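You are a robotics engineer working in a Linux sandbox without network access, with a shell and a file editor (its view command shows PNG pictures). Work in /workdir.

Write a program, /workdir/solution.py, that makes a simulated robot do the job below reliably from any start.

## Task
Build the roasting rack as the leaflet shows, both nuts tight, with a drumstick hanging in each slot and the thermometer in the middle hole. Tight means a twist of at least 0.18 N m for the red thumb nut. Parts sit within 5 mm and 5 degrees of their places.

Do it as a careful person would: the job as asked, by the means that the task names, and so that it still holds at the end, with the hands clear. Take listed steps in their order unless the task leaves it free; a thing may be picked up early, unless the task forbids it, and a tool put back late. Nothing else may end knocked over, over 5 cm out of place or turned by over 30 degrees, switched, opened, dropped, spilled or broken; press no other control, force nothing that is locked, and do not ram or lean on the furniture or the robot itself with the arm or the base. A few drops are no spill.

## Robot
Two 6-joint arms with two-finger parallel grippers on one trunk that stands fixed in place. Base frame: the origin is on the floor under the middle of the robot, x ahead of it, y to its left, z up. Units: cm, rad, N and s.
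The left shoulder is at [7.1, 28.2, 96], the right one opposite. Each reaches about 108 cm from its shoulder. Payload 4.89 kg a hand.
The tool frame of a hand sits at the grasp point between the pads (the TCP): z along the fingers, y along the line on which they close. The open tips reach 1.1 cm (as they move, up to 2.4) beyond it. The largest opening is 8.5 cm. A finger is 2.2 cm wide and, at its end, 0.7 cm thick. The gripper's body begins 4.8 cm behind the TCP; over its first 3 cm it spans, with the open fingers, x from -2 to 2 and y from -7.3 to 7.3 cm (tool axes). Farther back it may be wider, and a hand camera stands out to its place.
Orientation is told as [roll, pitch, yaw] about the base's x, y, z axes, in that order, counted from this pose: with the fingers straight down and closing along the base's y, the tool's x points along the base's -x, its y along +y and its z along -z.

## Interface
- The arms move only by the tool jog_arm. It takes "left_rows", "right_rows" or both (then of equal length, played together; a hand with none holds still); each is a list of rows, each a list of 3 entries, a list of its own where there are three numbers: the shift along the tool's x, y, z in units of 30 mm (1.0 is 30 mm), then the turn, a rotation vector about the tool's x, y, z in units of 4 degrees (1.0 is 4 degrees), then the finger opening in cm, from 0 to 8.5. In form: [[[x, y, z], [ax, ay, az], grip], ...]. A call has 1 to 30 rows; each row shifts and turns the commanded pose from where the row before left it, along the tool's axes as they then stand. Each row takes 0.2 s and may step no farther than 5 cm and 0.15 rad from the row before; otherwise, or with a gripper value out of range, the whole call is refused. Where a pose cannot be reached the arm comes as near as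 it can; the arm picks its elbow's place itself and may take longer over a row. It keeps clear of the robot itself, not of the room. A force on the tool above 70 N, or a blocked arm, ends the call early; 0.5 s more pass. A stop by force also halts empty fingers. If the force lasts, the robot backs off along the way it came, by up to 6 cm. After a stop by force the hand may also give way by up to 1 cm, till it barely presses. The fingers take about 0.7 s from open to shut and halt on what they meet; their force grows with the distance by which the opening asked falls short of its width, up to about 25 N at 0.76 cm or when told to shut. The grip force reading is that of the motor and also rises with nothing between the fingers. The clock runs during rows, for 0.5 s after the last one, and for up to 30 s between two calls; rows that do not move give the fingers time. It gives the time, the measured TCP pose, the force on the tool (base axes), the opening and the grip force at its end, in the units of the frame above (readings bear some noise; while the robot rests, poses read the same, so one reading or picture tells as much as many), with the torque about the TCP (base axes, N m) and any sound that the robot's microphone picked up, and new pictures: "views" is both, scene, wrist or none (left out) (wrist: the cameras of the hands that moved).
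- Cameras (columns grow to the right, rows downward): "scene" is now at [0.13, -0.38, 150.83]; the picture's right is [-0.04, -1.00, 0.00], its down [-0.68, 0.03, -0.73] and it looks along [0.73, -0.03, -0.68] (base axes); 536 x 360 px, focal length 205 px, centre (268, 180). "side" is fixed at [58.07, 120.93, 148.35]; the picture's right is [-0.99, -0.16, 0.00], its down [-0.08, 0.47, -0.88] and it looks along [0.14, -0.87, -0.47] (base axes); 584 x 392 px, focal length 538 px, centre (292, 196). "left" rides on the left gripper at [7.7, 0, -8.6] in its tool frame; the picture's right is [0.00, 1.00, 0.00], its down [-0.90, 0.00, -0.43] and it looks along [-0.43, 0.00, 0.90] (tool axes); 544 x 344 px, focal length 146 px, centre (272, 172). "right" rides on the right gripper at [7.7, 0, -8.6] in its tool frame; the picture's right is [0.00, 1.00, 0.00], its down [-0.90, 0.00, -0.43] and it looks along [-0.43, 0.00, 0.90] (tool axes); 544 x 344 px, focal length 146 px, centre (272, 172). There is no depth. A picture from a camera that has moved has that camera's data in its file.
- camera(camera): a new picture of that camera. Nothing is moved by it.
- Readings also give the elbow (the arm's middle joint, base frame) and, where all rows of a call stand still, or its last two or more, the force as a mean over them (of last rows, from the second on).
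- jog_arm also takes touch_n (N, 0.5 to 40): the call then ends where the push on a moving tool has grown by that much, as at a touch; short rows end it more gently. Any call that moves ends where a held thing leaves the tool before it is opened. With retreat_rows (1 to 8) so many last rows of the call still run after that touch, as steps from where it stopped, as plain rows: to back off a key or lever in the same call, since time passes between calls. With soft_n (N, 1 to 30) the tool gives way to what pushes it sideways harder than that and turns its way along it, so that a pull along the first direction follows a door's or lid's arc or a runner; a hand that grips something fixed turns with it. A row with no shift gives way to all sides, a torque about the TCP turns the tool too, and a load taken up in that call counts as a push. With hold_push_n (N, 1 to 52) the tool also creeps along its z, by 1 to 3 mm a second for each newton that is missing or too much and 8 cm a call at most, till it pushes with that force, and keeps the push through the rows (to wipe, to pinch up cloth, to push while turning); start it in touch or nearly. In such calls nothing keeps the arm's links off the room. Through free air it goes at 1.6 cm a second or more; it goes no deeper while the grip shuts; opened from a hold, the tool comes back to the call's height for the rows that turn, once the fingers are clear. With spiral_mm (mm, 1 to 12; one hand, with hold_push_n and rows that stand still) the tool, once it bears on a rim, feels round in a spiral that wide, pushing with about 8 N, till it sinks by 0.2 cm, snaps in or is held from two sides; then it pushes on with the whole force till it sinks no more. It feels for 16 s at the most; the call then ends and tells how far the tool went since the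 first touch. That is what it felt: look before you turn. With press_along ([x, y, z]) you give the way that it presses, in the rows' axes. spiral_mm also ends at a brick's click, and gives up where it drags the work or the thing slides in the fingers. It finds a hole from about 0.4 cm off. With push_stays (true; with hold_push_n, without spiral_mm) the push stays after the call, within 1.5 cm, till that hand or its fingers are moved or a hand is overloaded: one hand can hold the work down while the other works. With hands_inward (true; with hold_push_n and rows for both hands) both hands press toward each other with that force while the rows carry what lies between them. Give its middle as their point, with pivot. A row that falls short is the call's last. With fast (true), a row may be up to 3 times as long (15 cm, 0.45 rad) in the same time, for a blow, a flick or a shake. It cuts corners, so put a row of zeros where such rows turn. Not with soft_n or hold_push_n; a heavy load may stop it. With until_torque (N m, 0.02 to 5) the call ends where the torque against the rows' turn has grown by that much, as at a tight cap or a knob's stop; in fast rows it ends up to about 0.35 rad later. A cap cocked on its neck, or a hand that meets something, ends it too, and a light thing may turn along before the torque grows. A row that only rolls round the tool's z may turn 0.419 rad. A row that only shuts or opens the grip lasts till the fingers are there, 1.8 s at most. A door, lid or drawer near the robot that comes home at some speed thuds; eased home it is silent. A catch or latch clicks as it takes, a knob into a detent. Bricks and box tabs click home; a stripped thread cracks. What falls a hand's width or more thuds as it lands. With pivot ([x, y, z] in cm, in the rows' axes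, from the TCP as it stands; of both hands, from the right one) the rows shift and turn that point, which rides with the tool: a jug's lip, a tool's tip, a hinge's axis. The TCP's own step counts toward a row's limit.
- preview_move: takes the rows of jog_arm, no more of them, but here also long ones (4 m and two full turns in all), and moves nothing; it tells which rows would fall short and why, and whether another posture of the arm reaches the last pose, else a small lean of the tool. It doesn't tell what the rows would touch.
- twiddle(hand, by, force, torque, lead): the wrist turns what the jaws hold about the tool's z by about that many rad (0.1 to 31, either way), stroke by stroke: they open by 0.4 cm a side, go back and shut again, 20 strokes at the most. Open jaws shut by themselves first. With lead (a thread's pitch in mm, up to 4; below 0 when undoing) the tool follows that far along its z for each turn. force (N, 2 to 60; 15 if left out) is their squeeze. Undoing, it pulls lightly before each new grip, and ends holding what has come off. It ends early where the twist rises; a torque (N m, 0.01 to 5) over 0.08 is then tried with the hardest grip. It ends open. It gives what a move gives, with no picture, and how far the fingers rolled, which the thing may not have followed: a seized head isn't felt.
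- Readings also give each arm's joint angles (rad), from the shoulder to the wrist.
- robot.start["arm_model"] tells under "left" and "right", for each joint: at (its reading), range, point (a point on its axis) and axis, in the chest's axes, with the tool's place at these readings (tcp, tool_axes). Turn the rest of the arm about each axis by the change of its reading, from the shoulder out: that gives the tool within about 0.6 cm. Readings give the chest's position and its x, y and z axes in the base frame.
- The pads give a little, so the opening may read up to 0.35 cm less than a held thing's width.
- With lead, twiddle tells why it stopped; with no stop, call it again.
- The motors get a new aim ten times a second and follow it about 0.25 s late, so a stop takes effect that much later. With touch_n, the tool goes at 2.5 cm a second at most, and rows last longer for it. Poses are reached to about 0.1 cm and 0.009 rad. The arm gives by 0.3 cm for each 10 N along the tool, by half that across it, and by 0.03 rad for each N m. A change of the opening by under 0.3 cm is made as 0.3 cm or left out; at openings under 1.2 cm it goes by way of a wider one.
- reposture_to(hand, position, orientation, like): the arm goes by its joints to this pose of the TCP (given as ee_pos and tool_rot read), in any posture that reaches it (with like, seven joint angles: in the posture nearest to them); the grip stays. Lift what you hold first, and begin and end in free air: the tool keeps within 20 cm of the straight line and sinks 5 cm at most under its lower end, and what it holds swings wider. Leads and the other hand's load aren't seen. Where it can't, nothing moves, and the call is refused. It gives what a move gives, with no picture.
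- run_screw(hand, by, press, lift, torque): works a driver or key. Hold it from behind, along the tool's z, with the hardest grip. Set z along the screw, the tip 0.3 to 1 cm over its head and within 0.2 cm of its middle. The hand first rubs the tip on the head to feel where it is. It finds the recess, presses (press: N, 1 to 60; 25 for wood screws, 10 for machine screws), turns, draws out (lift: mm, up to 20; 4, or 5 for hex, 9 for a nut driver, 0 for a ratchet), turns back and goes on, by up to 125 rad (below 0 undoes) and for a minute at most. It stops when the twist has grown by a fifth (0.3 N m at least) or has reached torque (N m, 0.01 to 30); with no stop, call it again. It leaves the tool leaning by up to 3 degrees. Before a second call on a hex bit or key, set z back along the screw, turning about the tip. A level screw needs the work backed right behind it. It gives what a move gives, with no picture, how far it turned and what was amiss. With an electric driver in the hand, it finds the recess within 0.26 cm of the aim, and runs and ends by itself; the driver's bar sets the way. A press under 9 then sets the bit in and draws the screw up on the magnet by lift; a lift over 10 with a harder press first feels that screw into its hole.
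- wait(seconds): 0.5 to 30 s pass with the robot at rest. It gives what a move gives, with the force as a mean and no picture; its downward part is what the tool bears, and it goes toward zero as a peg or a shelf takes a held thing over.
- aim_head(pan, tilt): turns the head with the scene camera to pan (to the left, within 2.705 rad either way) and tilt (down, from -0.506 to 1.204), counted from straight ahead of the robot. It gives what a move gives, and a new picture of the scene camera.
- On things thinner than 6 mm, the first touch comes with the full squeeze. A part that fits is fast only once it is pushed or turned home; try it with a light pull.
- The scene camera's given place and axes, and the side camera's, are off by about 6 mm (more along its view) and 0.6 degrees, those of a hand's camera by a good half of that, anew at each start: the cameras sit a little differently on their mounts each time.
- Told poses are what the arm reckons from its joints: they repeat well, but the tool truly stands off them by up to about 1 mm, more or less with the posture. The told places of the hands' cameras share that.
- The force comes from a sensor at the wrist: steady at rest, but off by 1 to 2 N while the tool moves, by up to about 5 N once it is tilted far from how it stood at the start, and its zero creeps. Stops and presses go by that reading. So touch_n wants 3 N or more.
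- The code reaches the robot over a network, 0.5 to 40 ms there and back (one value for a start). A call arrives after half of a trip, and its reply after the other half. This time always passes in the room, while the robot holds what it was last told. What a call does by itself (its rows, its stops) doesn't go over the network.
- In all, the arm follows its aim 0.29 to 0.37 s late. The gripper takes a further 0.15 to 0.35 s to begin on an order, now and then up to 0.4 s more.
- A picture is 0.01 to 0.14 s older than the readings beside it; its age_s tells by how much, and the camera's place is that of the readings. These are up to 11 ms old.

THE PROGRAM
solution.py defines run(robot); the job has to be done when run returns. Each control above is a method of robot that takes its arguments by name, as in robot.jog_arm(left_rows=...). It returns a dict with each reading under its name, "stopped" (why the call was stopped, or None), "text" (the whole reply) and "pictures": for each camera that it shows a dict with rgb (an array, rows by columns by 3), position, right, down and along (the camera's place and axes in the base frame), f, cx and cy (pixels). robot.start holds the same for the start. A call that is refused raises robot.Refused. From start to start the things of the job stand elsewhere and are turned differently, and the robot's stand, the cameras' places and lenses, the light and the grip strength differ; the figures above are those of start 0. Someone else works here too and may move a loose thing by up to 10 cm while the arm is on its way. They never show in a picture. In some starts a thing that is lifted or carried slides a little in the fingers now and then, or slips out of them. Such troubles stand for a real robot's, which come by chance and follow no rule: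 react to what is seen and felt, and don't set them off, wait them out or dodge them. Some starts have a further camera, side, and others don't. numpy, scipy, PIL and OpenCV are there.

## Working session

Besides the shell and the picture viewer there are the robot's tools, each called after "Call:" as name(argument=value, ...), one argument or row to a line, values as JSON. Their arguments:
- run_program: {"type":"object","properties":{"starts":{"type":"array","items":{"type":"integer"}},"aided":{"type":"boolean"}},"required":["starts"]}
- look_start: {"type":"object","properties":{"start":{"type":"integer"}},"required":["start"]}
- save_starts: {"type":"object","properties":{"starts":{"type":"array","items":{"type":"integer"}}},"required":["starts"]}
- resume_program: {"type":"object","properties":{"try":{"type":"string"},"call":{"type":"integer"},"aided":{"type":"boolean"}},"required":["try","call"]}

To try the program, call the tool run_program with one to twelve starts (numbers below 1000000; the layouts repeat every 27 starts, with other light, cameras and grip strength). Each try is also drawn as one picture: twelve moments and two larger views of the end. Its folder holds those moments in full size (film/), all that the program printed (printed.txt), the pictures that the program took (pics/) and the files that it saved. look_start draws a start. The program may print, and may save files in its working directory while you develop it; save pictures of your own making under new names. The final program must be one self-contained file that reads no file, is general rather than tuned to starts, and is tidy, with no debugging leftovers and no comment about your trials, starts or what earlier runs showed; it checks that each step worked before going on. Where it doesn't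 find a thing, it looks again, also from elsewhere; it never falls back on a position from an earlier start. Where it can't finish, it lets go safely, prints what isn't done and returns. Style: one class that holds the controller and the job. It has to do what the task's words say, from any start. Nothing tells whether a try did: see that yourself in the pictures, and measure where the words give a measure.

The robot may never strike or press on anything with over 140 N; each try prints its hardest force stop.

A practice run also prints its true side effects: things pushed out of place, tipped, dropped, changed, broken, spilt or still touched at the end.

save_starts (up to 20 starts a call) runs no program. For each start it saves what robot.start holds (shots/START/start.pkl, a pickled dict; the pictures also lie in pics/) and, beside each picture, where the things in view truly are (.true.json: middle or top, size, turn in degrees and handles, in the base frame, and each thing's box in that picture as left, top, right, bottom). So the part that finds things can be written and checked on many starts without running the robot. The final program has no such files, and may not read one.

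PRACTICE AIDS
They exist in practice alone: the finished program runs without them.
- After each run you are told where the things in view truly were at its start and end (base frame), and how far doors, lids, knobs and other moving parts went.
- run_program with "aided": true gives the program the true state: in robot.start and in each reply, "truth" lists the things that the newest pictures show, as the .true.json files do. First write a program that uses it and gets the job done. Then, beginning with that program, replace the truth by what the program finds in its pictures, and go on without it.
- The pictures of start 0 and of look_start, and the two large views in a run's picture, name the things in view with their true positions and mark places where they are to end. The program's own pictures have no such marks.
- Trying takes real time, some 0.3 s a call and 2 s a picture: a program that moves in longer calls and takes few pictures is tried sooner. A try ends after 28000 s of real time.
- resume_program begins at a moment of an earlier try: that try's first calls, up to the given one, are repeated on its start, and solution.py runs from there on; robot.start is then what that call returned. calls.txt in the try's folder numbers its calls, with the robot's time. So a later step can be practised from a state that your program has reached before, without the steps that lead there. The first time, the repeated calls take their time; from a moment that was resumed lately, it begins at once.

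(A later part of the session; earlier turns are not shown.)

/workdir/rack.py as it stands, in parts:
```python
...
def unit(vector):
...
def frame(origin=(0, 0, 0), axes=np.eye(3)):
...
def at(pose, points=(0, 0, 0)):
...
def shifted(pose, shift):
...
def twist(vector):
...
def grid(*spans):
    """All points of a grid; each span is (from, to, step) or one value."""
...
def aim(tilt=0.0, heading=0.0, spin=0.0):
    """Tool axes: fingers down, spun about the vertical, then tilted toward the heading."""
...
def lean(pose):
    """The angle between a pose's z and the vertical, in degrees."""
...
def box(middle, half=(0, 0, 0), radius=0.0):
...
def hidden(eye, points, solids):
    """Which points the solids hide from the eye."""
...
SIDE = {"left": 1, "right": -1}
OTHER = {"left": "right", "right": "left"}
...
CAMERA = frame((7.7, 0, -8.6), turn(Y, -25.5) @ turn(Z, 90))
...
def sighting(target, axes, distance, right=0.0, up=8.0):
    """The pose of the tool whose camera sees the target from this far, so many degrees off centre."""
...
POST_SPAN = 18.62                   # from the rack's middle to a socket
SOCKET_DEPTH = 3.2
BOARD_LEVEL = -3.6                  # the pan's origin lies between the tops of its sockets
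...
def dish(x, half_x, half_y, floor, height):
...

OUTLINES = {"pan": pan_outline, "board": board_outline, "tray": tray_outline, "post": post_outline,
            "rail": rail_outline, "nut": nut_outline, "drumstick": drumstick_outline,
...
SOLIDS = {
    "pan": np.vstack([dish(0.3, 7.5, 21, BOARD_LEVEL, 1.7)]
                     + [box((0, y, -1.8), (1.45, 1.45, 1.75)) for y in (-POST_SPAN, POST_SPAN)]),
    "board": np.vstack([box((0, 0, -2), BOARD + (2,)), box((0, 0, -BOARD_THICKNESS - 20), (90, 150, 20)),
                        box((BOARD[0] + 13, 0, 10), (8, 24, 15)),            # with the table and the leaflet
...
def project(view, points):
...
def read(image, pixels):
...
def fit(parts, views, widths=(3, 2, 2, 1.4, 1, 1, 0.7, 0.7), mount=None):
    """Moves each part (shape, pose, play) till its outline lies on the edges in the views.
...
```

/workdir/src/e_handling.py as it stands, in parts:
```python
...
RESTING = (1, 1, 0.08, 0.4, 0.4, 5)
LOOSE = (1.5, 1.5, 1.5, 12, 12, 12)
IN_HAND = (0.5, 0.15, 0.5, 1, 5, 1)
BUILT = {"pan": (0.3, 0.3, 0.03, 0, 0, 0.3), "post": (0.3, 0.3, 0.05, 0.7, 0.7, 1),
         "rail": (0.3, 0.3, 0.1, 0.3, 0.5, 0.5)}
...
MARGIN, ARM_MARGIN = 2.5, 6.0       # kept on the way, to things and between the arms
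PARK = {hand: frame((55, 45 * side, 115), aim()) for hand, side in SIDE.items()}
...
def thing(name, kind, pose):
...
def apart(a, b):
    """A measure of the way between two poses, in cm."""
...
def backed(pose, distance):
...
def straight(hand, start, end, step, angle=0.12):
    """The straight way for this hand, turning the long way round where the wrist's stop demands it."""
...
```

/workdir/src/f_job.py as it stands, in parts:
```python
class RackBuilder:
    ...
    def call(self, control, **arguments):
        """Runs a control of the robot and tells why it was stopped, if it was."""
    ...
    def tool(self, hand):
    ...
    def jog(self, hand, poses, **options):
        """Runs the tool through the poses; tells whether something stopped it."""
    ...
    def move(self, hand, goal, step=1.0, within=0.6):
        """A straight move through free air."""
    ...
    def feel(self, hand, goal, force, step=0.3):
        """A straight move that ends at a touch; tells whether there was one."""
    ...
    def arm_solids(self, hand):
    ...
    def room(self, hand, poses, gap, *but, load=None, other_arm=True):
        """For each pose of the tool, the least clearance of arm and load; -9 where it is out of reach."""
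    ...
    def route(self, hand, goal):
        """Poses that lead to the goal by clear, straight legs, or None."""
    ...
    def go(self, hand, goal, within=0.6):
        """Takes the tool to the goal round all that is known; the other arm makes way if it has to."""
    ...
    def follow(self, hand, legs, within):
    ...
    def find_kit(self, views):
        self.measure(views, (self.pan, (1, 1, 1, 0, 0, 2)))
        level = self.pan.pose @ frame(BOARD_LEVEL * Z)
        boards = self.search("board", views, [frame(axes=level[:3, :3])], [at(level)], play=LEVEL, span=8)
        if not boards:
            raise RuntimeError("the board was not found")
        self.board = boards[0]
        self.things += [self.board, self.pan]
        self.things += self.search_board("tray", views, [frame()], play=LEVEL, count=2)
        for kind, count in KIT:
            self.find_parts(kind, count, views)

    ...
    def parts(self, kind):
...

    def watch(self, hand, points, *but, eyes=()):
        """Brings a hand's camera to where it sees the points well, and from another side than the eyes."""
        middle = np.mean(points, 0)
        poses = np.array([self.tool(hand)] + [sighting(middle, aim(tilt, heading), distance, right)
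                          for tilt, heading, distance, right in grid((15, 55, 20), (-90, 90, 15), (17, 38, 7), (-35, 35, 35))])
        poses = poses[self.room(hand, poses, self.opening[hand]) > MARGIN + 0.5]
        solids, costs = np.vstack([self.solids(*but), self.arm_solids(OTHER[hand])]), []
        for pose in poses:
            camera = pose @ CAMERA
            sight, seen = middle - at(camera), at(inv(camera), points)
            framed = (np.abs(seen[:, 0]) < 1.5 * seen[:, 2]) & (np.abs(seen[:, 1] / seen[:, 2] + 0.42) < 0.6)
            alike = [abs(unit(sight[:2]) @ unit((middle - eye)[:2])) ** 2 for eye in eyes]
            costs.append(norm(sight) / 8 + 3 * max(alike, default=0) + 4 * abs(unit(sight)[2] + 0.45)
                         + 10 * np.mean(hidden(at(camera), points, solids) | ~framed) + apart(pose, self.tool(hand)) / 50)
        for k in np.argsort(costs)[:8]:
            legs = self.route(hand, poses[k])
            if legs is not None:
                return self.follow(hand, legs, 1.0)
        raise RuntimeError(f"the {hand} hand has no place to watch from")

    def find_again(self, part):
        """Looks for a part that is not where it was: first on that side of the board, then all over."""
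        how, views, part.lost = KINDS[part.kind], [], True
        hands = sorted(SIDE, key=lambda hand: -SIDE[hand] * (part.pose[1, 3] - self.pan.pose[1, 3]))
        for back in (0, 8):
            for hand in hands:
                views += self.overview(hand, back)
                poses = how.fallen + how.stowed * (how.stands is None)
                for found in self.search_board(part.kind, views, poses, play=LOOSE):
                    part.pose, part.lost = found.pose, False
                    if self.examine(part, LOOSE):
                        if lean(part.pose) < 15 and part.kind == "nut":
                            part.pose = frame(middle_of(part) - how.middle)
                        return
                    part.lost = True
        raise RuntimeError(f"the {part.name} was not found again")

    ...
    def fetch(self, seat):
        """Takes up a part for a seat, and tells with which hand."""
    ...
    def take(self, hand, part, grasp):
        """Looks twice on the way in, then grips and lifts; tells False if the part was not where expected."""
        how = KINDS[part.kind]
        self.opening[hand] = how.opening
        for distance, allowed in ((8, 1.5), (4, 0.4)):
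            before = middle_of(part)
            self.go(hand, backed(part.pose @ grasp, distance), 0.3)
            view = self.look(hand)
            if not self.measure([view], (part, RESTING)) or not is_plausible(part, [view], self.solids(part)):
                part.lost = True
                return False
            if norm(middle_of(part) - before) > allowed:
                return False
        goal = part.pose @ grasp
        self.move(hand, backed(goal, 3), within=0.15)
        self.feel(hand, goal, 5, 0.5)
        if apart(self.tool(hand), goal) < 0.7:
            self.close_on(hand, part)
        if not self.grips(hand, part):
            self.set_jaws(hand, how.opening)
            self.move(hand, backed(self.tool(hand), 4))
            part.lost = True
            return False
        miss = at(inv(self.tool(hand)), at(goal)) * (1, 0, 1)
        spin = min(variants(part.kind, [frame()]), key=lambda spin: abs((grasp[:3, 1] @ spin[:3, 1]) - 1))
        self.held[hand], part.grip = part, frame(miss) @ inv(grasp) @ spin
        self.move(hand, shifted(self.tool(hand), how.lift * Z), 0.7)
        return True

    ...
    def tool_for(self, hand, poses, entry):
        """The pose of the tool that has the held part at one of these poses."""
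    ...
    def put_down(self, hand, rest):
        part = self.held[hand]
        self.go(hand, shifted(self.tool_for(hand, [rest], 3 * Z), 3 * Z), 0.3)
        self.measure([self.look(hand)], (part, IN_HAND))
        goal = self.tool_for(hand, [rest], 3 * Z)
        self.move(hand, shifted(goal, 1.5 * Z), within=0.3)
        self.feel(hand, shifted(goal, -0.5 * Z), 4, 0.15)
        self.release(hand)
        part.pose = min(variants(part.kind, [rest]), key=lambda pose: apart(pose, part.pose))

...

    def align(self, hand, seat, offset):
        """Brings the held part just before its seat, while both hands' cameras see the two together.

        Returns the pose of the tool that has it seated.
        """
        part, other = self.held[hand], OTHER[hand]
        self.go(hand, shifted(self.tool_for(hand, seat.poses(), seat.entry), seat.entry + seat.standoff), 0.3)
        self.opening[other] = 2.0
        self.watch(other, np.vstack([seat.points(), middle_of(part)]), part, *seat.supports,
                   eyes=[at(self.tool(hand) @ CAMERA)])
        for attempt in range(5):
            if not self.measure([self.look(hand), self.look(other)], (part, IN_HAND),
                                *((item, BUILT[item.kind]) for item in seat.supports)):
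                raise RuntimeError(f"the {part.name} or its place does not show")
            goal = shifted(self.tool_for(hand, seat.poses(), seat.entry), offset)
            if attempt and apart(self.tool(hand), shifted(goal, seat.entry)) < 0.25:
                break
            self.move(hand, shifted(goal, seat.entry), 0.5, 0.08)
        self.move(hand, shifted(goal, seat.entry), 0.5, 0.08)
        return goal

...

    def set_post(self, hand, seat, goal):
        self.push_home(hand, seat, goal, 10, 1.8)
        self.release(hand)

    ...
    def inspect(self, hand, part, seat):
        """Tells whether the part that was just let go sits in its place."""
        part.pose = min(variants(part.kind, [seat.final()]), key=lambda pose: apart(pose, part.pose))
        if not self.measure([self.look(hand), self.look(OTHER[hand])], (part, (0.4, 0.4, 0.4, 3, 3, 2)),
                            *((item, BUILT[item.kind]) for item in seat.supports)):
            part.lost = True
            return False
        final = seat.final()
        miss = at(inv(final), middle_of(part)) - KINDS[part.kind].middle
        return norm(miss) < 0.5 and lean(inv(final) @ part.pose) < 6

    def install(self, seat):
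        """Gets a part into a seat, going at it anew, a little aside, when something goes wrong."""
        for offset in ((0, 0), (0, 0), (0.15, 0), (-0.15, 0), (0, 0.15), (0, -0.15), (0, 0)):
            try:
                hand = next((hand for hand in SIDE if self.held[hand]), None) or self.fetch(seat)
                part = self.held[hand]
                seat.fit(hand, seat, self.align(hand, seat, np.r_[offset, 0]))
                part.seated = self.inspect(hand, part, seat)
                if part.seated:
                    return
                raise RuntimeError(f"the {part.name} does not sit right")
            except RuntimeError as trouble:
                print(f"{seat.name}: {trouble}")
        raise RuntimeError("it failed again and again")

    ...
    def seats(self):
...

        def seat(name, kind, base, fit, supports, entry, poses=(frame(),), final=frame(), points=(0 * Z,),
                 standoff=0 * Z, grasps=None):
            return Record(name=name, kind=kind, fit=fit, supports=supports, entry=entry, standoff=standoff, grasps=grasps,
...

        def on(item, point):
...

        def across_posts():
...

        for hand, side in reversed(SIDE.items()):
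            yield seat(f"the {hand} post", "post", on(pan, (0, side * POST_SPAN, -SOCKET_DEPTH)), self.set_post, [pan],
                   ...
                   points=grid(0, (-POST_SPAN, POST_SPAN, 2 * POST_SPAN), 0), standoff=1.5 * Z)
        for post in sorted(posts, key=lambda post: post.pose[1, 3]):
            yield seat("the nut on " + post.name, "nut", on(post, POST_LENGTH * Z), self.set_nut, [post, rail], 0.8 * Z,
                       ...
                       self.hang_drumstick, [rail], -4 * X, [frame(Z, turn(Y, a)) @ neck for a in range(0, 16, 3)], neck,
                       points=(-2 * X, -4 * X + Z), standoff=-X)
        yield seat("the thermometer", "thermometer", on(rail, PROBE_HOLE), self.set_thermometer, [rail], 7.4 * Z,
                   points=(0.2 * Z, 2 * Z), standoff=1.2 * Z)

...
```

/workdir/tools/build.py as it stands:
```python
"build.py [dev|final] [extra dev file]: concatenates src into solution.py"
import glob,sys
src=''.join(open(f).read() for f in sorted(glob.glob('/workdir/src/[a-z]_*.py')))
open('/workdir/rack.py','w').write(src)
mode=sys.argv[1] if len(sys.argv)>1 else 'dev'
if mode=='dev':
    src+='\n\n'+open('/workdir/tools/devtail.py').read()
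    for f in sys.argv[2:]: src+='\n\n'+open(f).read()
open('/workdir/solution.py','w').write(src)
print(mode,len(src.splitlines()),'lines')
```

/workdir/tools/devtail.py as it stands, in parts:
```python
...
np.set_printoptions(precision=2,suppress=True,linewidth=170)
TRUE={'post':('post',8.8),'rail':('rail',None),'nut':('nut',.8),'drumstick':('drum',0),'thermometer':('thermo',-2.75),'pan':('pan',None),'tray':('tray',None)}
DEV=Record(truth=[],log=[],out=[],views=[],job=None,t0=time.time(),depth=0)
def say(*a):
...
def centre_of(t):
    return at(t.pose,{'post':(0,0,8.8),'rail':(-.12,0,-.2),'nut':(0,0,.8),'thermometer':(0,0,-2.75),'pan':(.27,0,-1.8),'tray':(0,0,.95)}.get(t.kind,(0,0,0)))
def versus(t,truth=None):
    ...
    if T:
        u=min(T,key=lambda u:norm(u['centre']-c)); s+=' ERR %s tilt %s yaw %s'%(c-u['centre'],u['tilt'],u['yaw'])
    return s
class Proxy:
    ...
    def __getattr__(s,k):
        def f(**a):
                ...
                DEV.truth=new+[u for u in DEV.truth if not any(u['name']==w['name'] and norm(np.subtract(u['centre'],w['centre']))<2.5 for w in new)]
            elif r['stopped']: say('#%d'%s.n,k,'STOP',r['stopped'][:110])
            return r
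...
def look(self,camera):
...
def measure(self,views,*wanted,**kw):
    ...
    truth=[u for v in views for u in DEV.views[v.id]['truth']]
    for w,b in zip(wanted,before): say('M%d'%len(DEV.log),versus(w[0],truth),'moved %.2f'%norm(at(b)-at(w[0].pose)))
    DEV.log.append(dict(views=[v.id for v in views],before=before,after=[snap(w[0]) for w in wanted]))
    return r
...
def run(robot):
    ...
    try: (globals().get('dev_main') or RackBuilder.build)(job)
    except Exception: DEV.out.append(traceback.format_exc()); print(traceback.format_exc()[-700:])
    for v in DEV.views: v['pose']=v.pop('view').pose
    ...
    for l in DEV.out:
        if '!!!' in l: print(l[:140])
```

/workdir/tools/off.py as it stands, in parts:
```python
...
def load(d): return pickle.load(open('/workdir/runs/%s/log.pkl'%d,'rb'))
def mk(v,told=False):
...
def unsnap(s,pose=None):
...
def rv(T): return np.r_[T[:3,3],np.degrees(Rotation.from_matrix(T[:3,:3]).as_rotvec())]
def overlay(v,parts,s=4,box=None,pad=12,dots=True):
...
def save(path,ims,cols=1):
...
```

View /workdir/v/a.png

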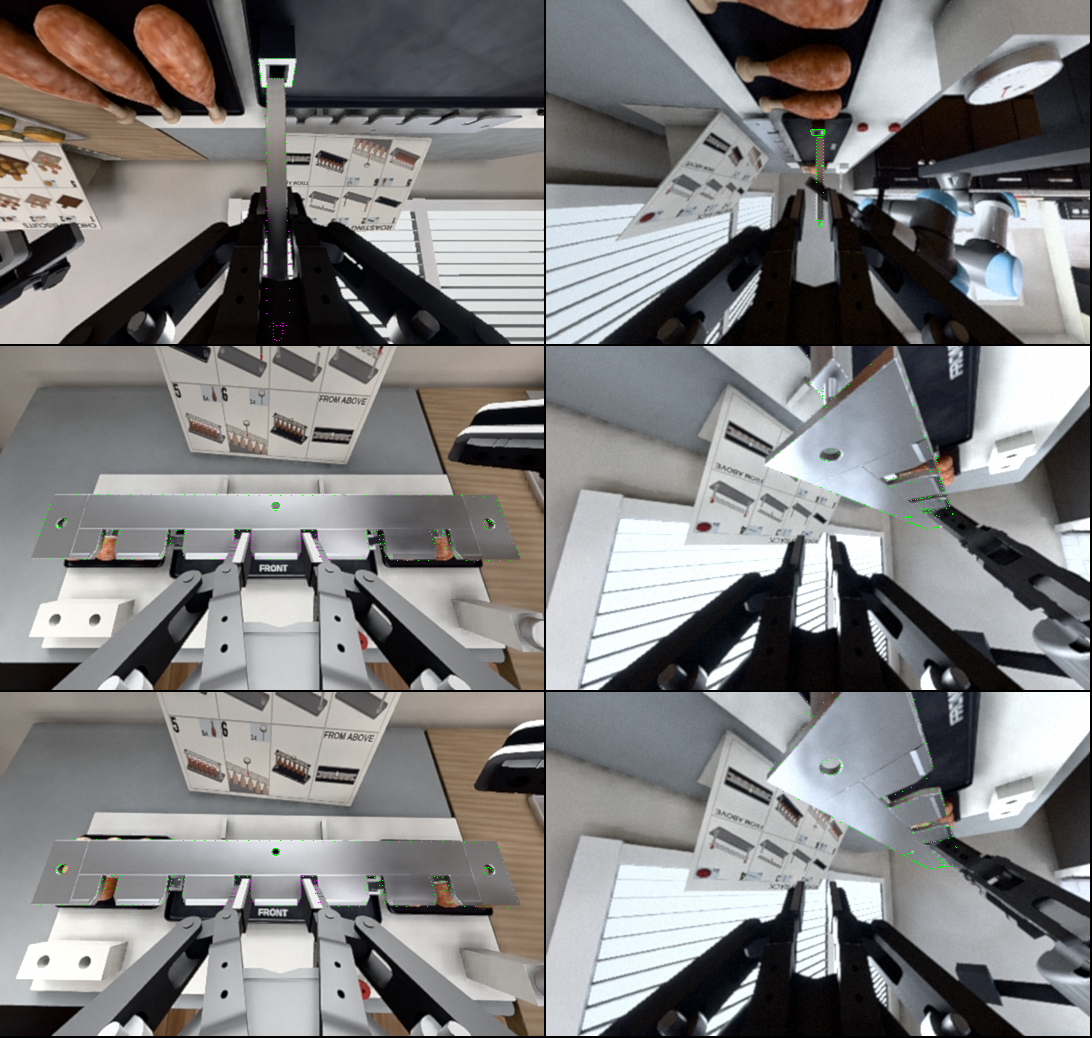

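```bash
cd /workdir; cat > /tmp/t5.py <<'E'
exec(open('/workdir/tools/off.py').read())
L=load('022_start3'); ims=[]
for m in (10,13,17):
    e=L['log'][m]; P=[unsnap(s) for s in e['after']]
    for i in e['views']:
        v=mk(L['views'][i]); q=project(v,np.array([84.2,-12.6,80.]))[0].astype(int); r=int(3.5*146/norm(at(v.pose)-(84.2,-12.6,80)))
        ims.append(overlay(v,P,280,(q[0]-r,q[1]-r,q[0]+r,q[1]+r)))
for i in e['views']:
    v=mk(L['views'][i]); q=project(v,np.array([84.2,-12.6,92.]))[0].astype(int); r=int(3*146/norm(at(v.pose)-(84.2,-12.6,92)))
    ims.append(overlay(v,P,280,(q[0]-r,q[1]-r,q[0]+r,q[1]+r)))
save('v/a.png',ims,4)
E
python /tmp/t5.py
cat > dev/prec.py <<'E'
def dev_main(s):
    h='left'; G=frame((80,10,105),aim(55)); s.opening[h]=2
    s.move('right',PARK['right'],3.5,1); s.move(h,G,3.5,1)
    rng=np.random.default_rng(0)
    def e(G): d=inv(G)@s.tool(h); return rv(d)
    for k in range(3):
        G=G@twist(np.r_[rng.normal(0,1.5,3),rng.normal(0,.03,3)])
        for i in range(4):
            s.jog(h,straight(h,s.tool(h),G,1)); a=e(G); s.call('wait',seconds=.5); say(k,i,a,e(G))
    for i in range(3): s.jog(h,[s.tool(h)]); say('zero',e(G))
    for i in range(3):
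        G=shifted(G,-1.5*Z); s.feel(h,G,5,.15); say('feel',e(G))
    for i in range(3):
        G=shifted(G,.05*X); s.jog(h,[G]*3); say('hold',e(G))
E
python tools/build.py dev dev/prec.py
```

```text
dev 1416 lines
```

View /workdir/v/a.png

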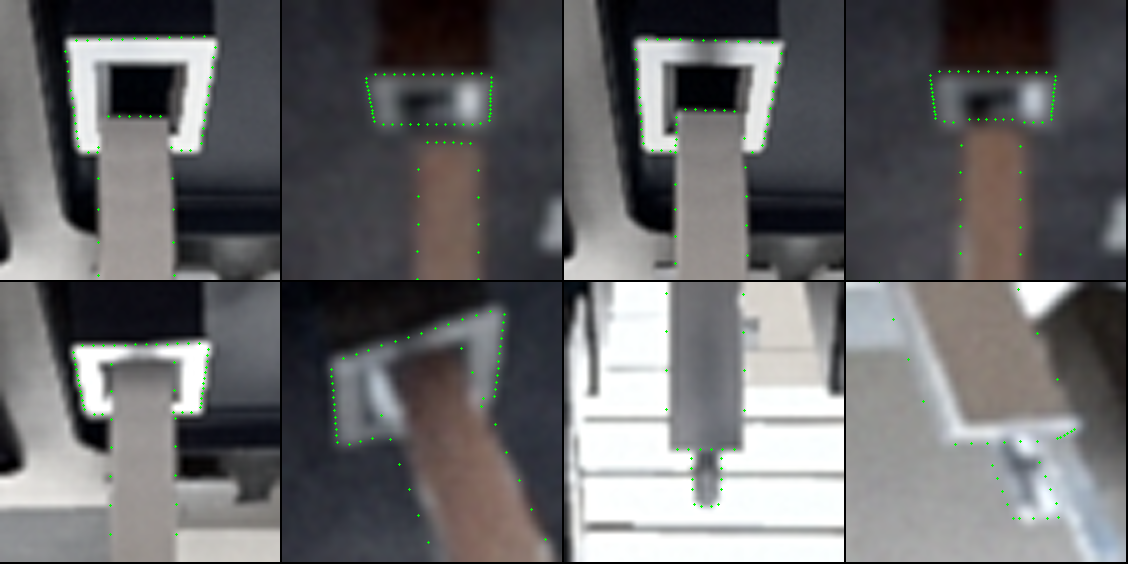

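Call:
run_program(
  starts=[3],
  aided=true,
)

```text
start 3: the program ran to its end; ended at 45 s after 35 calls; force stops 0; side effects: none; picture: runs/023_start3/film.png
truly, at the start (base frame, cm): rack post middle [70.5, 44.5, 84.6], turned -90.0 degrees; rack post middle [70.5, 37.5, 84.6], turned -90.0 degrees; slotted rail middle [97.0, 6.0, 77.0], turned -90.0 degrees; spiced drumstick middle [87.0, 46.0, 77.9], turned -90.0 degrees; spiced drumstick middle [87.0, 39.4, 77.9], turned -90.0 degrees; spiced drumstick middle [87.0, 32.8, 77.9], turned -90.0 degrees; spiced drumstick middle [87.0, -20.8, 77.9], turned -90.0 degrees; spiced drumstick middle [87.0, -27.4, 77.9], turned -90.0 degrees; spiced drumstick middle [87.0, -34.0, 77.9], turned -90.0 degrees; oven thermometer middle [70.5, -32.5, 80.1], turned -90.0 degrees; red thumb nut middle [73.8, -9.7, 76.2], turned 166.0 degrees; red thumb nut middle [66.4, -9.8, 76.2], turned 142.0 degrees; ribbed meat tray middle [87.0, 39.4, 76.3], turned -90.0 degrees; ribbed meat tray middle [87.0, -27.4, 76.3], turned -90.0 degrees
truly, at the end (base frame, cm): rack post middle [70.5, 44.5, 84.6], turned -90.0 degrees; rack post middle [70.5, 37.5, 84.6], turned -90.0 degrees; slotted rail middle [97.0, 6.0, 77.0], turned -90.0 degrees; spiced drumstick middle [87.0, 46.0, 77.9], turned -90.0 degrees; spiced drumstick middle [87.0, 39.4, 77.9], turned -90.0 degrees; spiced drumstick middle [87.0, 32.8, 77.9], turned -90.0 degrees; spiced drumstick middle [87.0, -20.8, 77.9], turned -90.0 degrees; spiced drumstick middle [87.0, -27.4, 77.9], turned -90.0 degrees; spiced drumstick middle [87.0, -34.0, 77.9], turned -90.0 degrees; oven thermometer middle [70.5, -32.5, 80.1], turned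 -90.0 degrees; red thumb nut middle [73.8, -9.7, 76.2], turned 166.0 degrees; red thumb nut middle [66.4, -9.8, 76.2], turned 142.0 degrees; drip pan middle [84.5, 6.0, 77.2], turned -90.0 degrees; white prep board middle [83.0, 6.0, 78.4], turned -90.0 degrees; ribbed meat tray middle [87.0, 39.4, 76.3], turned -90.0 degrees; rack leaflet middle [116.5, 6.7, 87.3], turned -95.0 degrees
real 32 s, robot 44 s, views 0
```

```bash
cd /workdir; grep -v '#\|->' runs/023_start3/dev.txt | sed 's/  */ /g'
```

```text
 7.0 0 0 [0.04 0.06 0.08 0.27 0.11 0.15] [ 0.05 0.06 0.1 0.31 -0.01 0.18]
 8.9 0 1 [-0.01 -0.04 -0.04 -0.28 -0. -0.14] [-0.01 -0.04 -0.04 -0.11 -0. -0.11]
 10.8 0 2 [-0.06 -0.04 0.06 -0.11 -0. -0.11] [-0.06 -0.05 0.04 -0.11 -0. -0.11]
 12.8 0 3 [-0.01 0.05 -0.07 -0.11 -0. -0.11] [-0. 0.04 -0.06 -0.11 -0. -0.11]
 15.1 1 0 [0.03 0.02 0.04 0.2 0.19 0.27] [0.01 0. 0.04 0.2 0.19 0.27]
 17.0 1 1 [ 0.01 -0.02 0.04 -0.25 -0.31 0.02] [ 0.03 -0.01 0.04 -0.36 -0.31 0.02]
 18.9 1 2 [-0.04 0.01 -0. 0.37 0.21 -0.1 ] [-0.05 0.01 0. 0.48 0.1 -0.11]
 20.9 1 3 [ 0.02 -0.01 -0.13 -0.24 0.2 0.02] [ 0.02 -0. -0.13 -0.24 0.2 0.02]
 23.4 2 0 [0.05 0.03 0.11 0.15 0.13 0.14] [0.04 0.02 0.11 0.15 0.02 0.13]
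 25.3 2 1 [-0.01 0.02 -0.02 0.15 0.02 0.13] [-0. 0.02 -0. 0.15 0.02 0.13]
 27.3 2 2 [ 0.01 0.01 0. -0.24 -0.43 -0.11] [ 0.01 0.02 0. -0.24 -0.43 -0.11]
 29.2 2 3 [-0.01 0.02 -0.01 -0.28 0.09 -0.14] [-0. 0.02 -0. -0.28 0.09 -0.14]
 30.1 zero [-0. 0.02 -0. -0.28 0.09 -0.14]
 31.0 zero [-0. 0.02 -0. -0.28 0.09 -0.14]
 31.9 zero [-0. 0.02 -0. -0.28 0.09 -0.14]
 34.8 feel [ 0.01 -0.07 -0.08 0.15 0.19 0.14]
 37.7 feel [-0.05 -0.04 0.02 0.15 0.19 0.14]
 40.6 feel [-0.03 -0.03 0.04 0.32 -0.42 -0.29]
 41.9 hold [-0.01 0.07 -0. -0.28 0.03 -0.14]
 43.2 hold [ 0.01 -0.03 -0.03 0.1 0.02 0.1 ]
 44.5 hold [ 0.07 -0.03 0.04 0.1 0.13 0.11]
```

```bash
cd /workdir; cat > tools/ed.py <<'E'
"edit helpers: exec in a script; sub(file, old, new), cut(file, from, to, new)"
import glob
def _p(k): return glob.glob('/workdir/src/%s_*.py'%k)[0] if len(k)==1 else '/workdir/'+k
def sub(k,old,new):
    s=open(_p(k)).read(); assert s.count(old)==1,(s.count(old),old); open(_p(k),'w').write(s.replace(old,new))
def cut(k,a,b,new):
    s=open(_p(k)).read(); assert s.count(a)==1,(s.count(a),a); i=s.index(a); j=s.index(b,i+1) if b else len(s); open(_p(k),'w').write(s[:i]+new+s[j:])
E
python - <<'E'
exec(open('/workdir/tools/ed.py').read())
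sub('c','''OUTLINES = {"pan": pan_outline,''','''OUTLINES = {"pan": pan_outline, "socket": socket_outline,''')
cut('c','''    "pan": np.vstack([dish''','''    "board": np''','''    "pan": dish(0.3, 7.5, 21, BOARD_LEVEL, 1.7),
    "socket": box((0, 0, -1.8), (1.45, 1.45, 1.75)),
''')
sub('e','IN_HAND = (0.5, 0.15, 0.5, 1, 5, 1)','STANDING = (0.04, 0.1, 0.04, 0.3, 0.3, 1)\nIN_HAND = (0.5, 0.1, 0.5, 0.4, 5, 0.4)')
sub('e','''BUILT = {"pan": (0.3, 0.3, 0.03, 0, 0, 0.3), "post": (0.3, 0.3, 0.05, 0.7, 0.7, 1),''','''BUILT = {"socket": (0.3, 0.3, 0.03, 0, 0, 0), "post": (0.2, 0.2, 0.03, 0.5, 0.5, 0.5),''')
sub('e','TIGHT =','HOPS = 0.13 * np.array([0 * X, 0 * X, X, Y, -X, -Y])       # where to try again round a hole\nTIGHT =')
sub('f','''        self.things += [self.board, self.pan]
''','''        self.things += [self.board, self.pan]
        self.things += [thing(hand + " socket", "socket", self.pan.pose @ frame(side * POST_SPAN * Y))
                        for hand, side in SIDE.items()]
''')
cut('f','    def watch(','    def find_again(','''    def watch(self, hand, points, *but, eyes=()):
        """Brings a hand's camera to where it sees the points well, and from another side than the eyes."""
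        middle = np.mean(points, 0)
        ways = grid((15, 55, 20), (-90, 90, 15), (16, 36, 4), (-35, 35, 35))
        poses = np.array([self.tool(hand)] + [sighting(middle, aim(tilt, heading), distance, right)
                                              for tilt, heading, distance, right in ways])
        poses = poses[self.room(hand, poses, self.opening[hand]) > MARGIN + 0.1]
        solids, costs = np.vstack([self.solids(*but), self.arm_solids(OTHER[hand])]), []
        for pose in poses:
            camera = pose @ CAMERA
            sight, seen = middle - at(camera), at(inv(camera), points)
            framed = (np.abs(seen[:, 0]) < 1.5 * seen[:, 2]) & (np.abs(seen[:, 1] / seen[:, 2] + 0.42) < 0.6)
            alike = [(unit(sight[:2]) @ unit((middle - eye)[:2])) ** 2 for eye in eyes]
            costs.append(norm(sight) / 6 + 3 * max(alike, default=0) + 2 * abs(unit(sight)[2] + 0.5)
                         + 10 * np.mean(hidden(at(camera), points, solids) | ~framed) + apart(pose, self.tool(hand)) / 40)
        for k in np.argsort(costs)[:8]:
            legs = self.route(hand, poses[k])
            if legs is not None:
                return self.follow(hand, legs, 1.0)
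        raise RuntimeError(f"the {hand} hand has no place to watch from")

''')
sub('f','''            view = self.look(hand)
            if not self.measure([view], (part, RESTING))''','''            view, standing = self.look(hand), part.kind in ("post", "thermometer") and lean(part.pose) < 10
            if not self.measure([view], (part, STANDING if standing else RESTING))''')
sub('f','''        self.move(hand, backed(goal, 3), within=0.15)
''','''        self.move(hand, backed(goal, 3), within=0.3)
''')
cut('f','''        self.go(hand, shifted(self.tool_for(hand, [rest]''','''        self.feel(hand, shifted(goal, -0.5''','''        goal = self.tool_for(hand, [rest], 3 * Z)
        self.go(hand, shifted(goal, 2 * Z), 0.3)
''')
cut('f','    def align(','    def set_post(','''    def align(self, hand, seat):
        """Brings the held part just before its seat, while the cameras see the two together.

        Returns the pose of the tool that has it seated.
        """
        part = self.held[hand]
        self.go(hand, shifted(self.tool_for(hand, seat.poses(), seat.entry), seat.entry + seat.standoff), 0.3)
        if OTHER[hand] in self.cameras(hand, seat):
            self.opening[OTHER[hand]] = 2.0
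            self.watch(OTHER[hand], seat.points(), eyes=[at(self.tool(hand) @ CAMERA)])
        for attempt in range(4):
            supports = [(item, BUILT[item.kind]) for item in seat.supports if not attempt or part.kind != "rail"]
            if not self.measure([self.look(h) for h in self.cameras(hand, seat)], (part, IN_HAND), *supports):
                raise RuntimeError(f"the {part.name} or its place does not show")
            goal = self.tool_for(hand, seat.poses(), seat.entry)
            if attempt and apart(self.tool(hand), shifted(goal, seat.entry)) < 0.4:
                break
            self.move(hand, shifted(goal, seat.entry), 0.7, 0.3)
        return goal

    def cameras(self, hand, seat):
        return [hand, OTHER[hand]] if len(seat.points()) else [hand]

    def push_home(self, hand, seat, goal, force, slack):
        """Lowers the held part till it bears; short of its seat by more than slack, it hops and tries again."""
        for hop in HOPS:
            self.move(hand, shifted(goal, hop + seat.entry - 0.2 * Z), 0.5, 0.3)
            self.feel(hand, shifted(goal, hop - 0.3 * Z), force, 0.15)
            if self.tool(hand)[2, 3] - goal[2, 3] < slack:
                return
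        self.move(hand, shifted(goal, seat.entry), 0.5)
        raise RuntimeError(f"the {self.held[hand].name} did not go in")

''')
sub('f','''self.measure([self.look(hand), self.look(OTHER[hand])], (part, (0.4''','''self.measure([self.look(h) for h in self.cameras(hand, seat)], (part, (0.4''')
cut('f','''        """Gets a part into a seat,''','''                part.seated = self''','''        """Gets a part into a seat, going at it anew when something goes wrong."""
        for _ in range(6):
            try:
                hand = next((hand for hand in SIDE if self.held[hand]), None) or self.fetch(seat)
                part = self.held[hand]
                seat.fit(hand, seat, self.align(hand, seat))
''')
cut('f','''        for hand, side in reversed(SIDE''','''        for post in sorted(''','''        for socket in self.parts("socket")[::-1]:
            yield seat("the post in the " + socket.name, "post", on(socket, -SOCKET_DEPTH * Z), self.set_post, [socket],
                       3.9 * Z, points=(3.3 * Z, 4.0 * Z), standoff=0.8 * Z)
        yield seat("the rail", "rail", across_posts, self.set_rail, posts, 1.7 * Z,
                   points=np.zeros((0, 3)), standoff=0.5 * Z - 6 * X)
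''')
sub('f','points=(0 * Z,),','points=(0.2 * Z,),')
sub('f','points=(-2 * X, -4 * X + Z)','points=(0.2 * Z, -3 * X + 1.3 * Z)')
sub('f','points=(0.2 * Z, 2 * Z)','points=(0.2 * Z, 1.2 * Z)')
sub('tools/devtail.py',"if '!!!' in l: print(l[:140])","if 0: print(l[:140])")
sub('tools/devtail.py',"print(traceback.format_exc()[-700:])","print(traceback.format_exc()[-200:])")
sub('tools/devtail.py',"elif r['stopped']: say(","elif r['stopped'] and 'as much as was asked' not in r['stopped']: say(")
sub('tools/devtail.py',"'pan':('pan',None),","'pan':('pan',None),'socket':('pan',None),")
sub('tools/devtail.py',"'pan':(.27,0,-1.8),","'pan':(.27,0,-1.8),'socket':(.27,-18.62*SIDE.get(t.name[:-7],0),-1.8),")
sub('tools/devtail.py',"s+=' ERR %s tilt %s yaw %s'%(c-u['centre'],u['tilt'],u['yaw'])","s+='/%s E%s'%(u['tilt'],c-u['centre'])")
sub('tools/devtail.py',"'moved %.2f'","'mv %.2f'")
E
cat > tools/d.sh <<'E'
#!/bin/bash
# d.sh run [from-pattern] [lines]
sed -n "/${2:-install}/,\$p" /workdir/runs/$1/dev.txt | head -${3:-400} | cut -c1-170 | sed 's/  */ /g; s/\[ /[/g; s/ \]/]/g' | grep -v '#[0-9]* \(feel\|close_on\|release\|inspect\)'
E
chmod +x tools/d.sh; python tools/build.py && python -c "import solution"
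```

```text
dev 1408 lines
```

Call:
run_program(
  starts=[3],
  aided=true,
)

```text
start 3: the program ran to its end; ended at 1188 s after 574 calls; force stops 0; side effects: none; picture: runs/024_start3/film.png
truly, at the start (base frame, cm): rack post middle [70.5, 44.5, 84.6], turned -90.0 degrees; rack post middle [70.5, 37.5, 84.6], turned -90.0 degrees; slotted rail middle [97.0, 6.0, 77.0], turned -90.0 degrees; spiced drumstick middle [87.0, 46.0, 77.9], turned -90.0 degrees; spiced drumstick middle [87.0, 39.4, 77.9], turned -90.0 degrees; spiced drumstick middle [87.0, 32.8, 77.9], turned -90.0 degrees; spiced drumstick middle [87.0, -20.8, 77.9], turned -90.0 degrees; spiced drumstick middle [87.0, -27.4, 77.9], turned -90.0 degrees; spiced drumstick middle [87.0, -34.0, 77.9], turned -90.0 degrees; oven thermometer middle [70.5, -32.5, 80.1], turned -90.0 degrees; red thumb nut middle [73.8, -9.7, 76.2], turned 166.0 degrees; red thumb nut middle [66.4, -9.8, 76.2], turned 142.0 degrees; ribbed meat tray middle [87.0, 39.4, 76.3], turned -90.0 degrees; ribbed meat tray middle [87.0, -27.4, 76.3], turned -90.0 degrees
truly, at the end (base frame, cm): rack post middle [84.2, 24.6, 84.6], turned -90.0 degrees; rack post middle [84.4, -12.6, 84.6], turned -89.0 degrees; slotted rail middle [84.0, 6.0, 92.5], turned -89.0 degrees; spiced drumstick middle [87.0, 46.0, 77.9], turned -90.0 degrees; spiced drumstick middle [87.0, 39.4, 77.9], turned -90.0 degrees; spiced drumstick middle [87.0, 32.8, 77.9], turned -90.0 degrees; spiced drumstick middle [87.0, -20.8, 77.9], turned -90.0 degrees; spiced drumstick middle [87.0, -27.4, 77.9], turned -90.0 degrees; spiced drumstick middle [87.0, -34.0, 77.9], turned -90.0 degrees; oven thermometer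 middle [70.5, -32.5, 80.1], turned -90.0 degrees; red thumb nut middle [73.8, -9.7, 76.2], turned 166.0 degrees; red thumb nut middle [84.4, -12.6, 93.5], turned 126.0 degrees
the nut on post 1: the nut 1 does not sit right
the nut on post 1: the nut 1 was not found again
the nut on post 1: the nut 1 was not found again
the nut on post 1: the nut 1 was not found again
the nut on post 1: the nut 1 was not found again
the nut on post 1: the nut 1 was not found again
 1382, in g
    try: r=f(self,*a,**k)
           ~^^^^^^^^^^^^^
  File "solution.py", line 1273, in install
    raise RuntimeError("it failed again and again")
RuntimeError: it failed again and again

real 1357 s, robot 1188 s, views 168
```

```bash
cd /workdir; tools/d.sh 024_start3 install 125 | grep -v 'gap [13]\.[38][0-9]/\(0\.1\|44\...\)$' | cut -c1-150; grep -c . runs/024_start3/dev.txt
```

```text
 69.5 #46 install the post in the right socket
 69.5 #46 take left post 1
 87.1 M8 post 1 sup 0.49 at [70.51 37.42 84.39] lean 0.3/0 E[0.01 -0.08 -0.21] mv 0.05
 89.4 M9 post 1 sup 0.49 at [70.54 37.42 84.44] lean 0.5/0 E[0.04 -0.08 -0.16] mv 0.05
 92.4 -> False short [0.03 0.02 0.1] p [70.52, 37.41, 85.74] F [1.4, 1.5, -1.0] T [-0.1, -0.09, -0.2] gap 3.82/0.0
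 95.0 -> p [70.53, 37.44, 85.83] F [1.5, 3.1, -0.4] T [0.08, -0.06, -0.19] gap 1.36/45.0
 97.3 #57 align left the post in the right socket
 112.5 M10 post 1 sup 0.45 at [84.18 -12.73 89.22] lean 0.3/0 E[0.08 -0.03 -0.28] mv 0.08
 112.5 M10 right socket sup 0.73 at [84.51 5.94 77.13] lean 0.0/0 E[0.01 -0.06 -0.07] mv 0.05
 115.9 M11 post 1 sup 0.48 at [84.17 -12.6 88.62] lean 0.4/1 E[-0.03 -0. 0.02] mv 0.22
 115.9 M11 right socket sup 0.74 at [84.5 5.96 77.12] lean 0.0/0 E[0. -0.04 -0.08] mv 0.03
 123.0 -> False short [0.07 0.03 -0.34] p [84.18, -12.64, 85.79] F [3.2, 2.1, 2.8] T [0.11, -0.08, -0.13] gap 1.36/44.5
 129.8 M12 post 1 sup 0.47 at [84.21 -12.64 84.35] lean 0.5/0 E[0.01 -0.04 -0.25] mv 0.18
 129.8 M12 right socket sup 0.74 at [84.5 5.95 77.12] lean 0.0/0 E[0. -0.05 -0.08] mv 0.01
 129.8 #78 install the post in the left socket
 129.8 #78 take left post 2
 136.5 M13 post 2 sup 0.48 at [70.51 44.46 84.38] lean 0.4/0 E[0.01 -0.04 -0.22] mv 0.12
 138.7 M14 post 2 sup 0.50 at [70.53 44.48 84.4] lean 0.5/0 E[0.03 -0.02 -0.2] mv 0.04
 141.8 -> False short [-0.04 -0.01 -0.02] p [70.58, 44.5, 85.82] F [1.9, 0.9, -0.1] T [-0.04, 0.07, -0.1] gap 3.82/0.0
 144.3 -> p [70.57, 44.51, 85.83] F [1.9, 1.1, 0.1] T [-0.03, 0.03, -0.11] gap 1.36/44.8
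 146.6 #90 align left the post in the left socket
 161.4 M15 post 2 sup 0.44 at [84.2 24.57 89.21] lean 0.1/0 E[-0. -0.03 -0.19] mv 0.11
 161.4 M15 left socket sup 0.72 at [84.49 5.91 77.13] lean 0.0/0 E[-0.01 -0.09 -0.07] mv 0.08
 164.7 M16 post 2 sup 0.42 at [84.08 24.56 88.64] lean 1.3/1 E[-0.12 -0.04 0.04] mv 0.24
 164.7 M16 left socket sup 0.66 at [84.49 5.9 77.14] lean 0.0/0 E[-0.01 -0.1 -0.06] mv 0.02
 167.8 M17 post 2 sup 0.37 at [84.28 24.55 88.25] lean 0.8/1 E[-0.02 -0.05 -0.25] mv 0.28
 167.8 M17 left socket sup 0.65 at [84.48 5.91 77.14] lean 0.0/0 E[-0.02 -0.09 -0.06] mv 0.02
 174.9 -> False short [0.04 -0.02 -0.19] p [84.39, 24.55, 85.86] F [-1.3, 1.1, 2.6] T [0.04, -0.66, -0.05] gap 1.36/44.8
 181.3 M18 post 2 sup 0.49 at [84.1 24.54 84.42] lean 1.1/0 E[0. -0.06 -0.18] mv 0.30
 181.3 M18 left socket sup 0.72 at [84.38 5.92 77.14] lean 0.0/0 E[-0.12 -0.08 -0.06] mv 0.10
 181.3 #117 install the rail
 181.3 #117 take left rail
 195.8 M19 rail sup 0.48 at [97.14 5.95 76.9] lean 1.2/0 E[0.14 -0.05 -0.1] mv 0.08
 198.3 M20 rail sup 0.49 at [97.13 5.94 76.94] lean 1.4/0 E[0.13 -0.06 -0.06] mv 0.04
 201.4 -> False short [0.06 -0.05 -0.08] p [94.18, 5.99, 78.54] F [0.6, 1.6, 0.5] T [-0.15, 0.0, -0.15] gap 4.84/0.0
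 204.6 -> p [94.26, 5.99, 78.52] F [1.3, 0.7, -0.2] T [-0.04, 0.01, -0.07] gap 4.25/44.5
 206.3 #131 align left the rail
 215.2 M21 rail sup 0.47 at [78.13 5.87 94.58] lean 0.7/2 E[0.13 -0.03 -0.02] mv 0.11
 215.2 M21 post 1 sup 0.49 at [84.39 -12.76 84.36] lean 0.2/0 E[0.19 -0.16 -0.24] mv 0.18
 215.2 M21 post 2 sup 0.50 at [84.19 24.6 84.43] lean 0.8/0 E[0.09 -0. -0.17] mv 0.14
 218.8 M22 rail sup 0.50 at [84.12 5.89 93.95] lean 0.4/1 E[0.02 -0.01 -0.05] mv 0.06
 222.9 -> True short [-0.08 0.04 -0.54] p [81.43, 5.91, 94.0] F [1.6, 1.0, 0.2] T [-0.09, 0.12, -0.1] gap 4.25/44.6
 228.5 M23 rail sup 0.56 at [84.24 5.86 92.49] lean 1.3/0 E[0.04 -0.04 -0.01] mv 0.20
 228.5 M23 post 1 sup 0.71 at [84.35 -12.55 84.36] lean 0.1/0 E[0.15 0.05 -0.24] mv 0.19
 228.5 M23 post 2 sup 0.57 at [84.15 24.41 84.43] lean 0.7/0 E[0.05 -0.19 -0.17] mv 0.17
 228.5 #146 install the nut on post 1
 228.5 #146 take right nut 1
 233.9 M24 nut 1 sup 0.40 at [66.57 -9.69 75.64] lean 0.2/0 E[0.17 0.11 -0.56] mv 0.34
 236.1 M25 nut 1 sup 0.56 at [66.7 -9.65 75.4] lean 0.2/0 E[0.3 0.15 -0.8] mv 0.28
 239.5 -> True short [-0.01 0. -0.3] p [66.71, -9.65, 77.55] F [-0.3, -0.1, 1.3] T [-0.02, -0.04, 0.03] gap 4.41/0.2
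 242.1 -> p [66.76, -9.69, 77.75] F [-0.4, -0.4, 3.9] T [-0.05, 0.02, 0.02] gap 2.57/44.6
 243.8 #157 align right the nut on post 1
 253.2 M26 nut 1 sup 0.47 at [84.08 -12.6 96.19] lean 4.2/0 E[0.08 0.1 -0.21] mv 0.67
 253.2 M26 post 1 sup 0.50 at [84.28 -12.48 84.4] lean 0.2/0 E[0.08 0.12 -0.2] mv 0.13
 253.2 M26 rail sup 0.44 at [84.24 5.87 92.43] lean 1.0/0 E[0.04 -0.03 -0.07] mv 0.06
 256.8 M27 nut 1 sup 0.50 at [84.41 -12.44 94.71] lean 0.3/4 E[0.11 0.06 -0.29] mv 0.12
 256.8 M27 post 1 sup 0.47 at [84.28 -12.57 84.4] lean 0.6/0 E[0.08 0.03 -0.2] mv 0.15
 256.8 M27 rail sup 0.46 at [84.24 5.86 92.41] lean 1.0/0 E[0.04 -0.04 -0.09] mv 0.03
 256.8 #169 start_thread right the nut on post 1
 261.8 -> True short [-0.04 -0. -0.52] p [84.52, -12.5, 95.64] F [-0.5, 0.2, 0.3] T [-0.14, -0.03, 0.03] gap 2.57/44.9
 272.4 #176 tighten right
 405.6 #179 twiddle STOP the twist at the wrist rose to the torque asked for
 447.0 M28 nut 1 sup 0.36 at [84.44 -12.54 93.38] lean 3.1/0 E[0.04 0.06 -0.12] mv 0.18
 447.0 M28 post 1 sup 0.36 at [83.66 -12.58 84.4] lean 1.5/0 E[-0.74 0.02 -0.2] mv 0.67
 447.0 M28 rail sup 0.45 at [84.11 5.96 92.45] lean 1.2/0 E[0.11 -0.04 -0.05] mv 0.18
 447.0 #186 take right nut 1
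 450.0 M29 nut 1 sup 0.49 at [84.5 -12.52 93.14] lean 3.1/0 E[0.1 0.08 -0.36] mv 0.25
 452.4 M30 nut 1 sup 0.52 at [84.61 -12.52 92.89] lean 3.0/0 E[0.21 0.08 -0.61] mv 0.28
 452.4 #192 find_again nut 1
 492.1 search nut 5.4s 0
 526.0 search nut 7.4s 0
 562.1 search nut 8.7s 0
 599.3 search nut 9.5s 0
 599.3 !!! the nut 1 was not found again
 599.3 #270 find_again nut 1
 638.2 search nut 5.3s 0
 672.0 search nut 8.0s 0
 708.7 search nut 9.5s 0
 746.5 search nut 9.7s 0
 746.5 !!! the nut 1 was not found again
 746.5 #346 find_again nut 1
 785.6 search nut 5.0s 0
 819.4 search nut 7.5s 0
 855.9 search nut 9.5s 0
 893.7 search nut 9.4s 0
 893.7 !!! the nut 1 was not found again
 893.7 #422 find_again nut 1
 932.4 search nut 4.9s 0
 965.8 search nut 8.7s 0
1003.1 search nut 8.5s 0
1042.0 search nut 9.6s 0
1042.0 !!! the nut 1 was not found again
1042.0 #498 find_again nut 1
1080.5 search nut 5.6s 0
1114.8 search nut 7.6s 0
1151.2 search nut 8.9s 0
1188.4 search nut 9.9s 0
1188.4 !!! the nut 1 was not found again
1188.4 !!! it failed again and again
Traceback (most recent call last):
 File "solution.py", line 1401, in run
 try: (globals().get('dev_main') or RackBuilder.build)(job)
 ~~~~~~~~~~~~~~~~~~~~~~~~~~~~~~~~~~~~~~~~~~~~~~~~^^^^^
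 File "solution.py", line 1317, in build
 self.install(seat)
 ~~~~~~~~~~~~^^^^^^
161
```

```bash
cd /workdir; cat > /tmp/t5.py <<'E'
exec(open('/workdir/tools/off.py').read())
L=load('024_start3'); ims=[]
for m,c in ((24,(66.4,-9.8,76.2)),(25,(66.4,-9.8,76.2)),(26,(84.2,-12.6,95)),(27,(84.2,-12.6,94)),(28,(84.2,-12.6,93))):
    e=L['log'][m]; P=[unsnap(s) for s in e['after']]
    for i in e['views']:
        v=mk(L['views'][i]); q,d=project(v,np.array(c)); q=q.astype(int); r=int(2.8*146/d)
        ims.append(overlay(v,P,280,(q[0]-r,q[1]-r,q[0]+r,q[1]+r)))
save('v/a.png',ims,4)
E
python /tmp/t5.py
```

```text
(no output)
```

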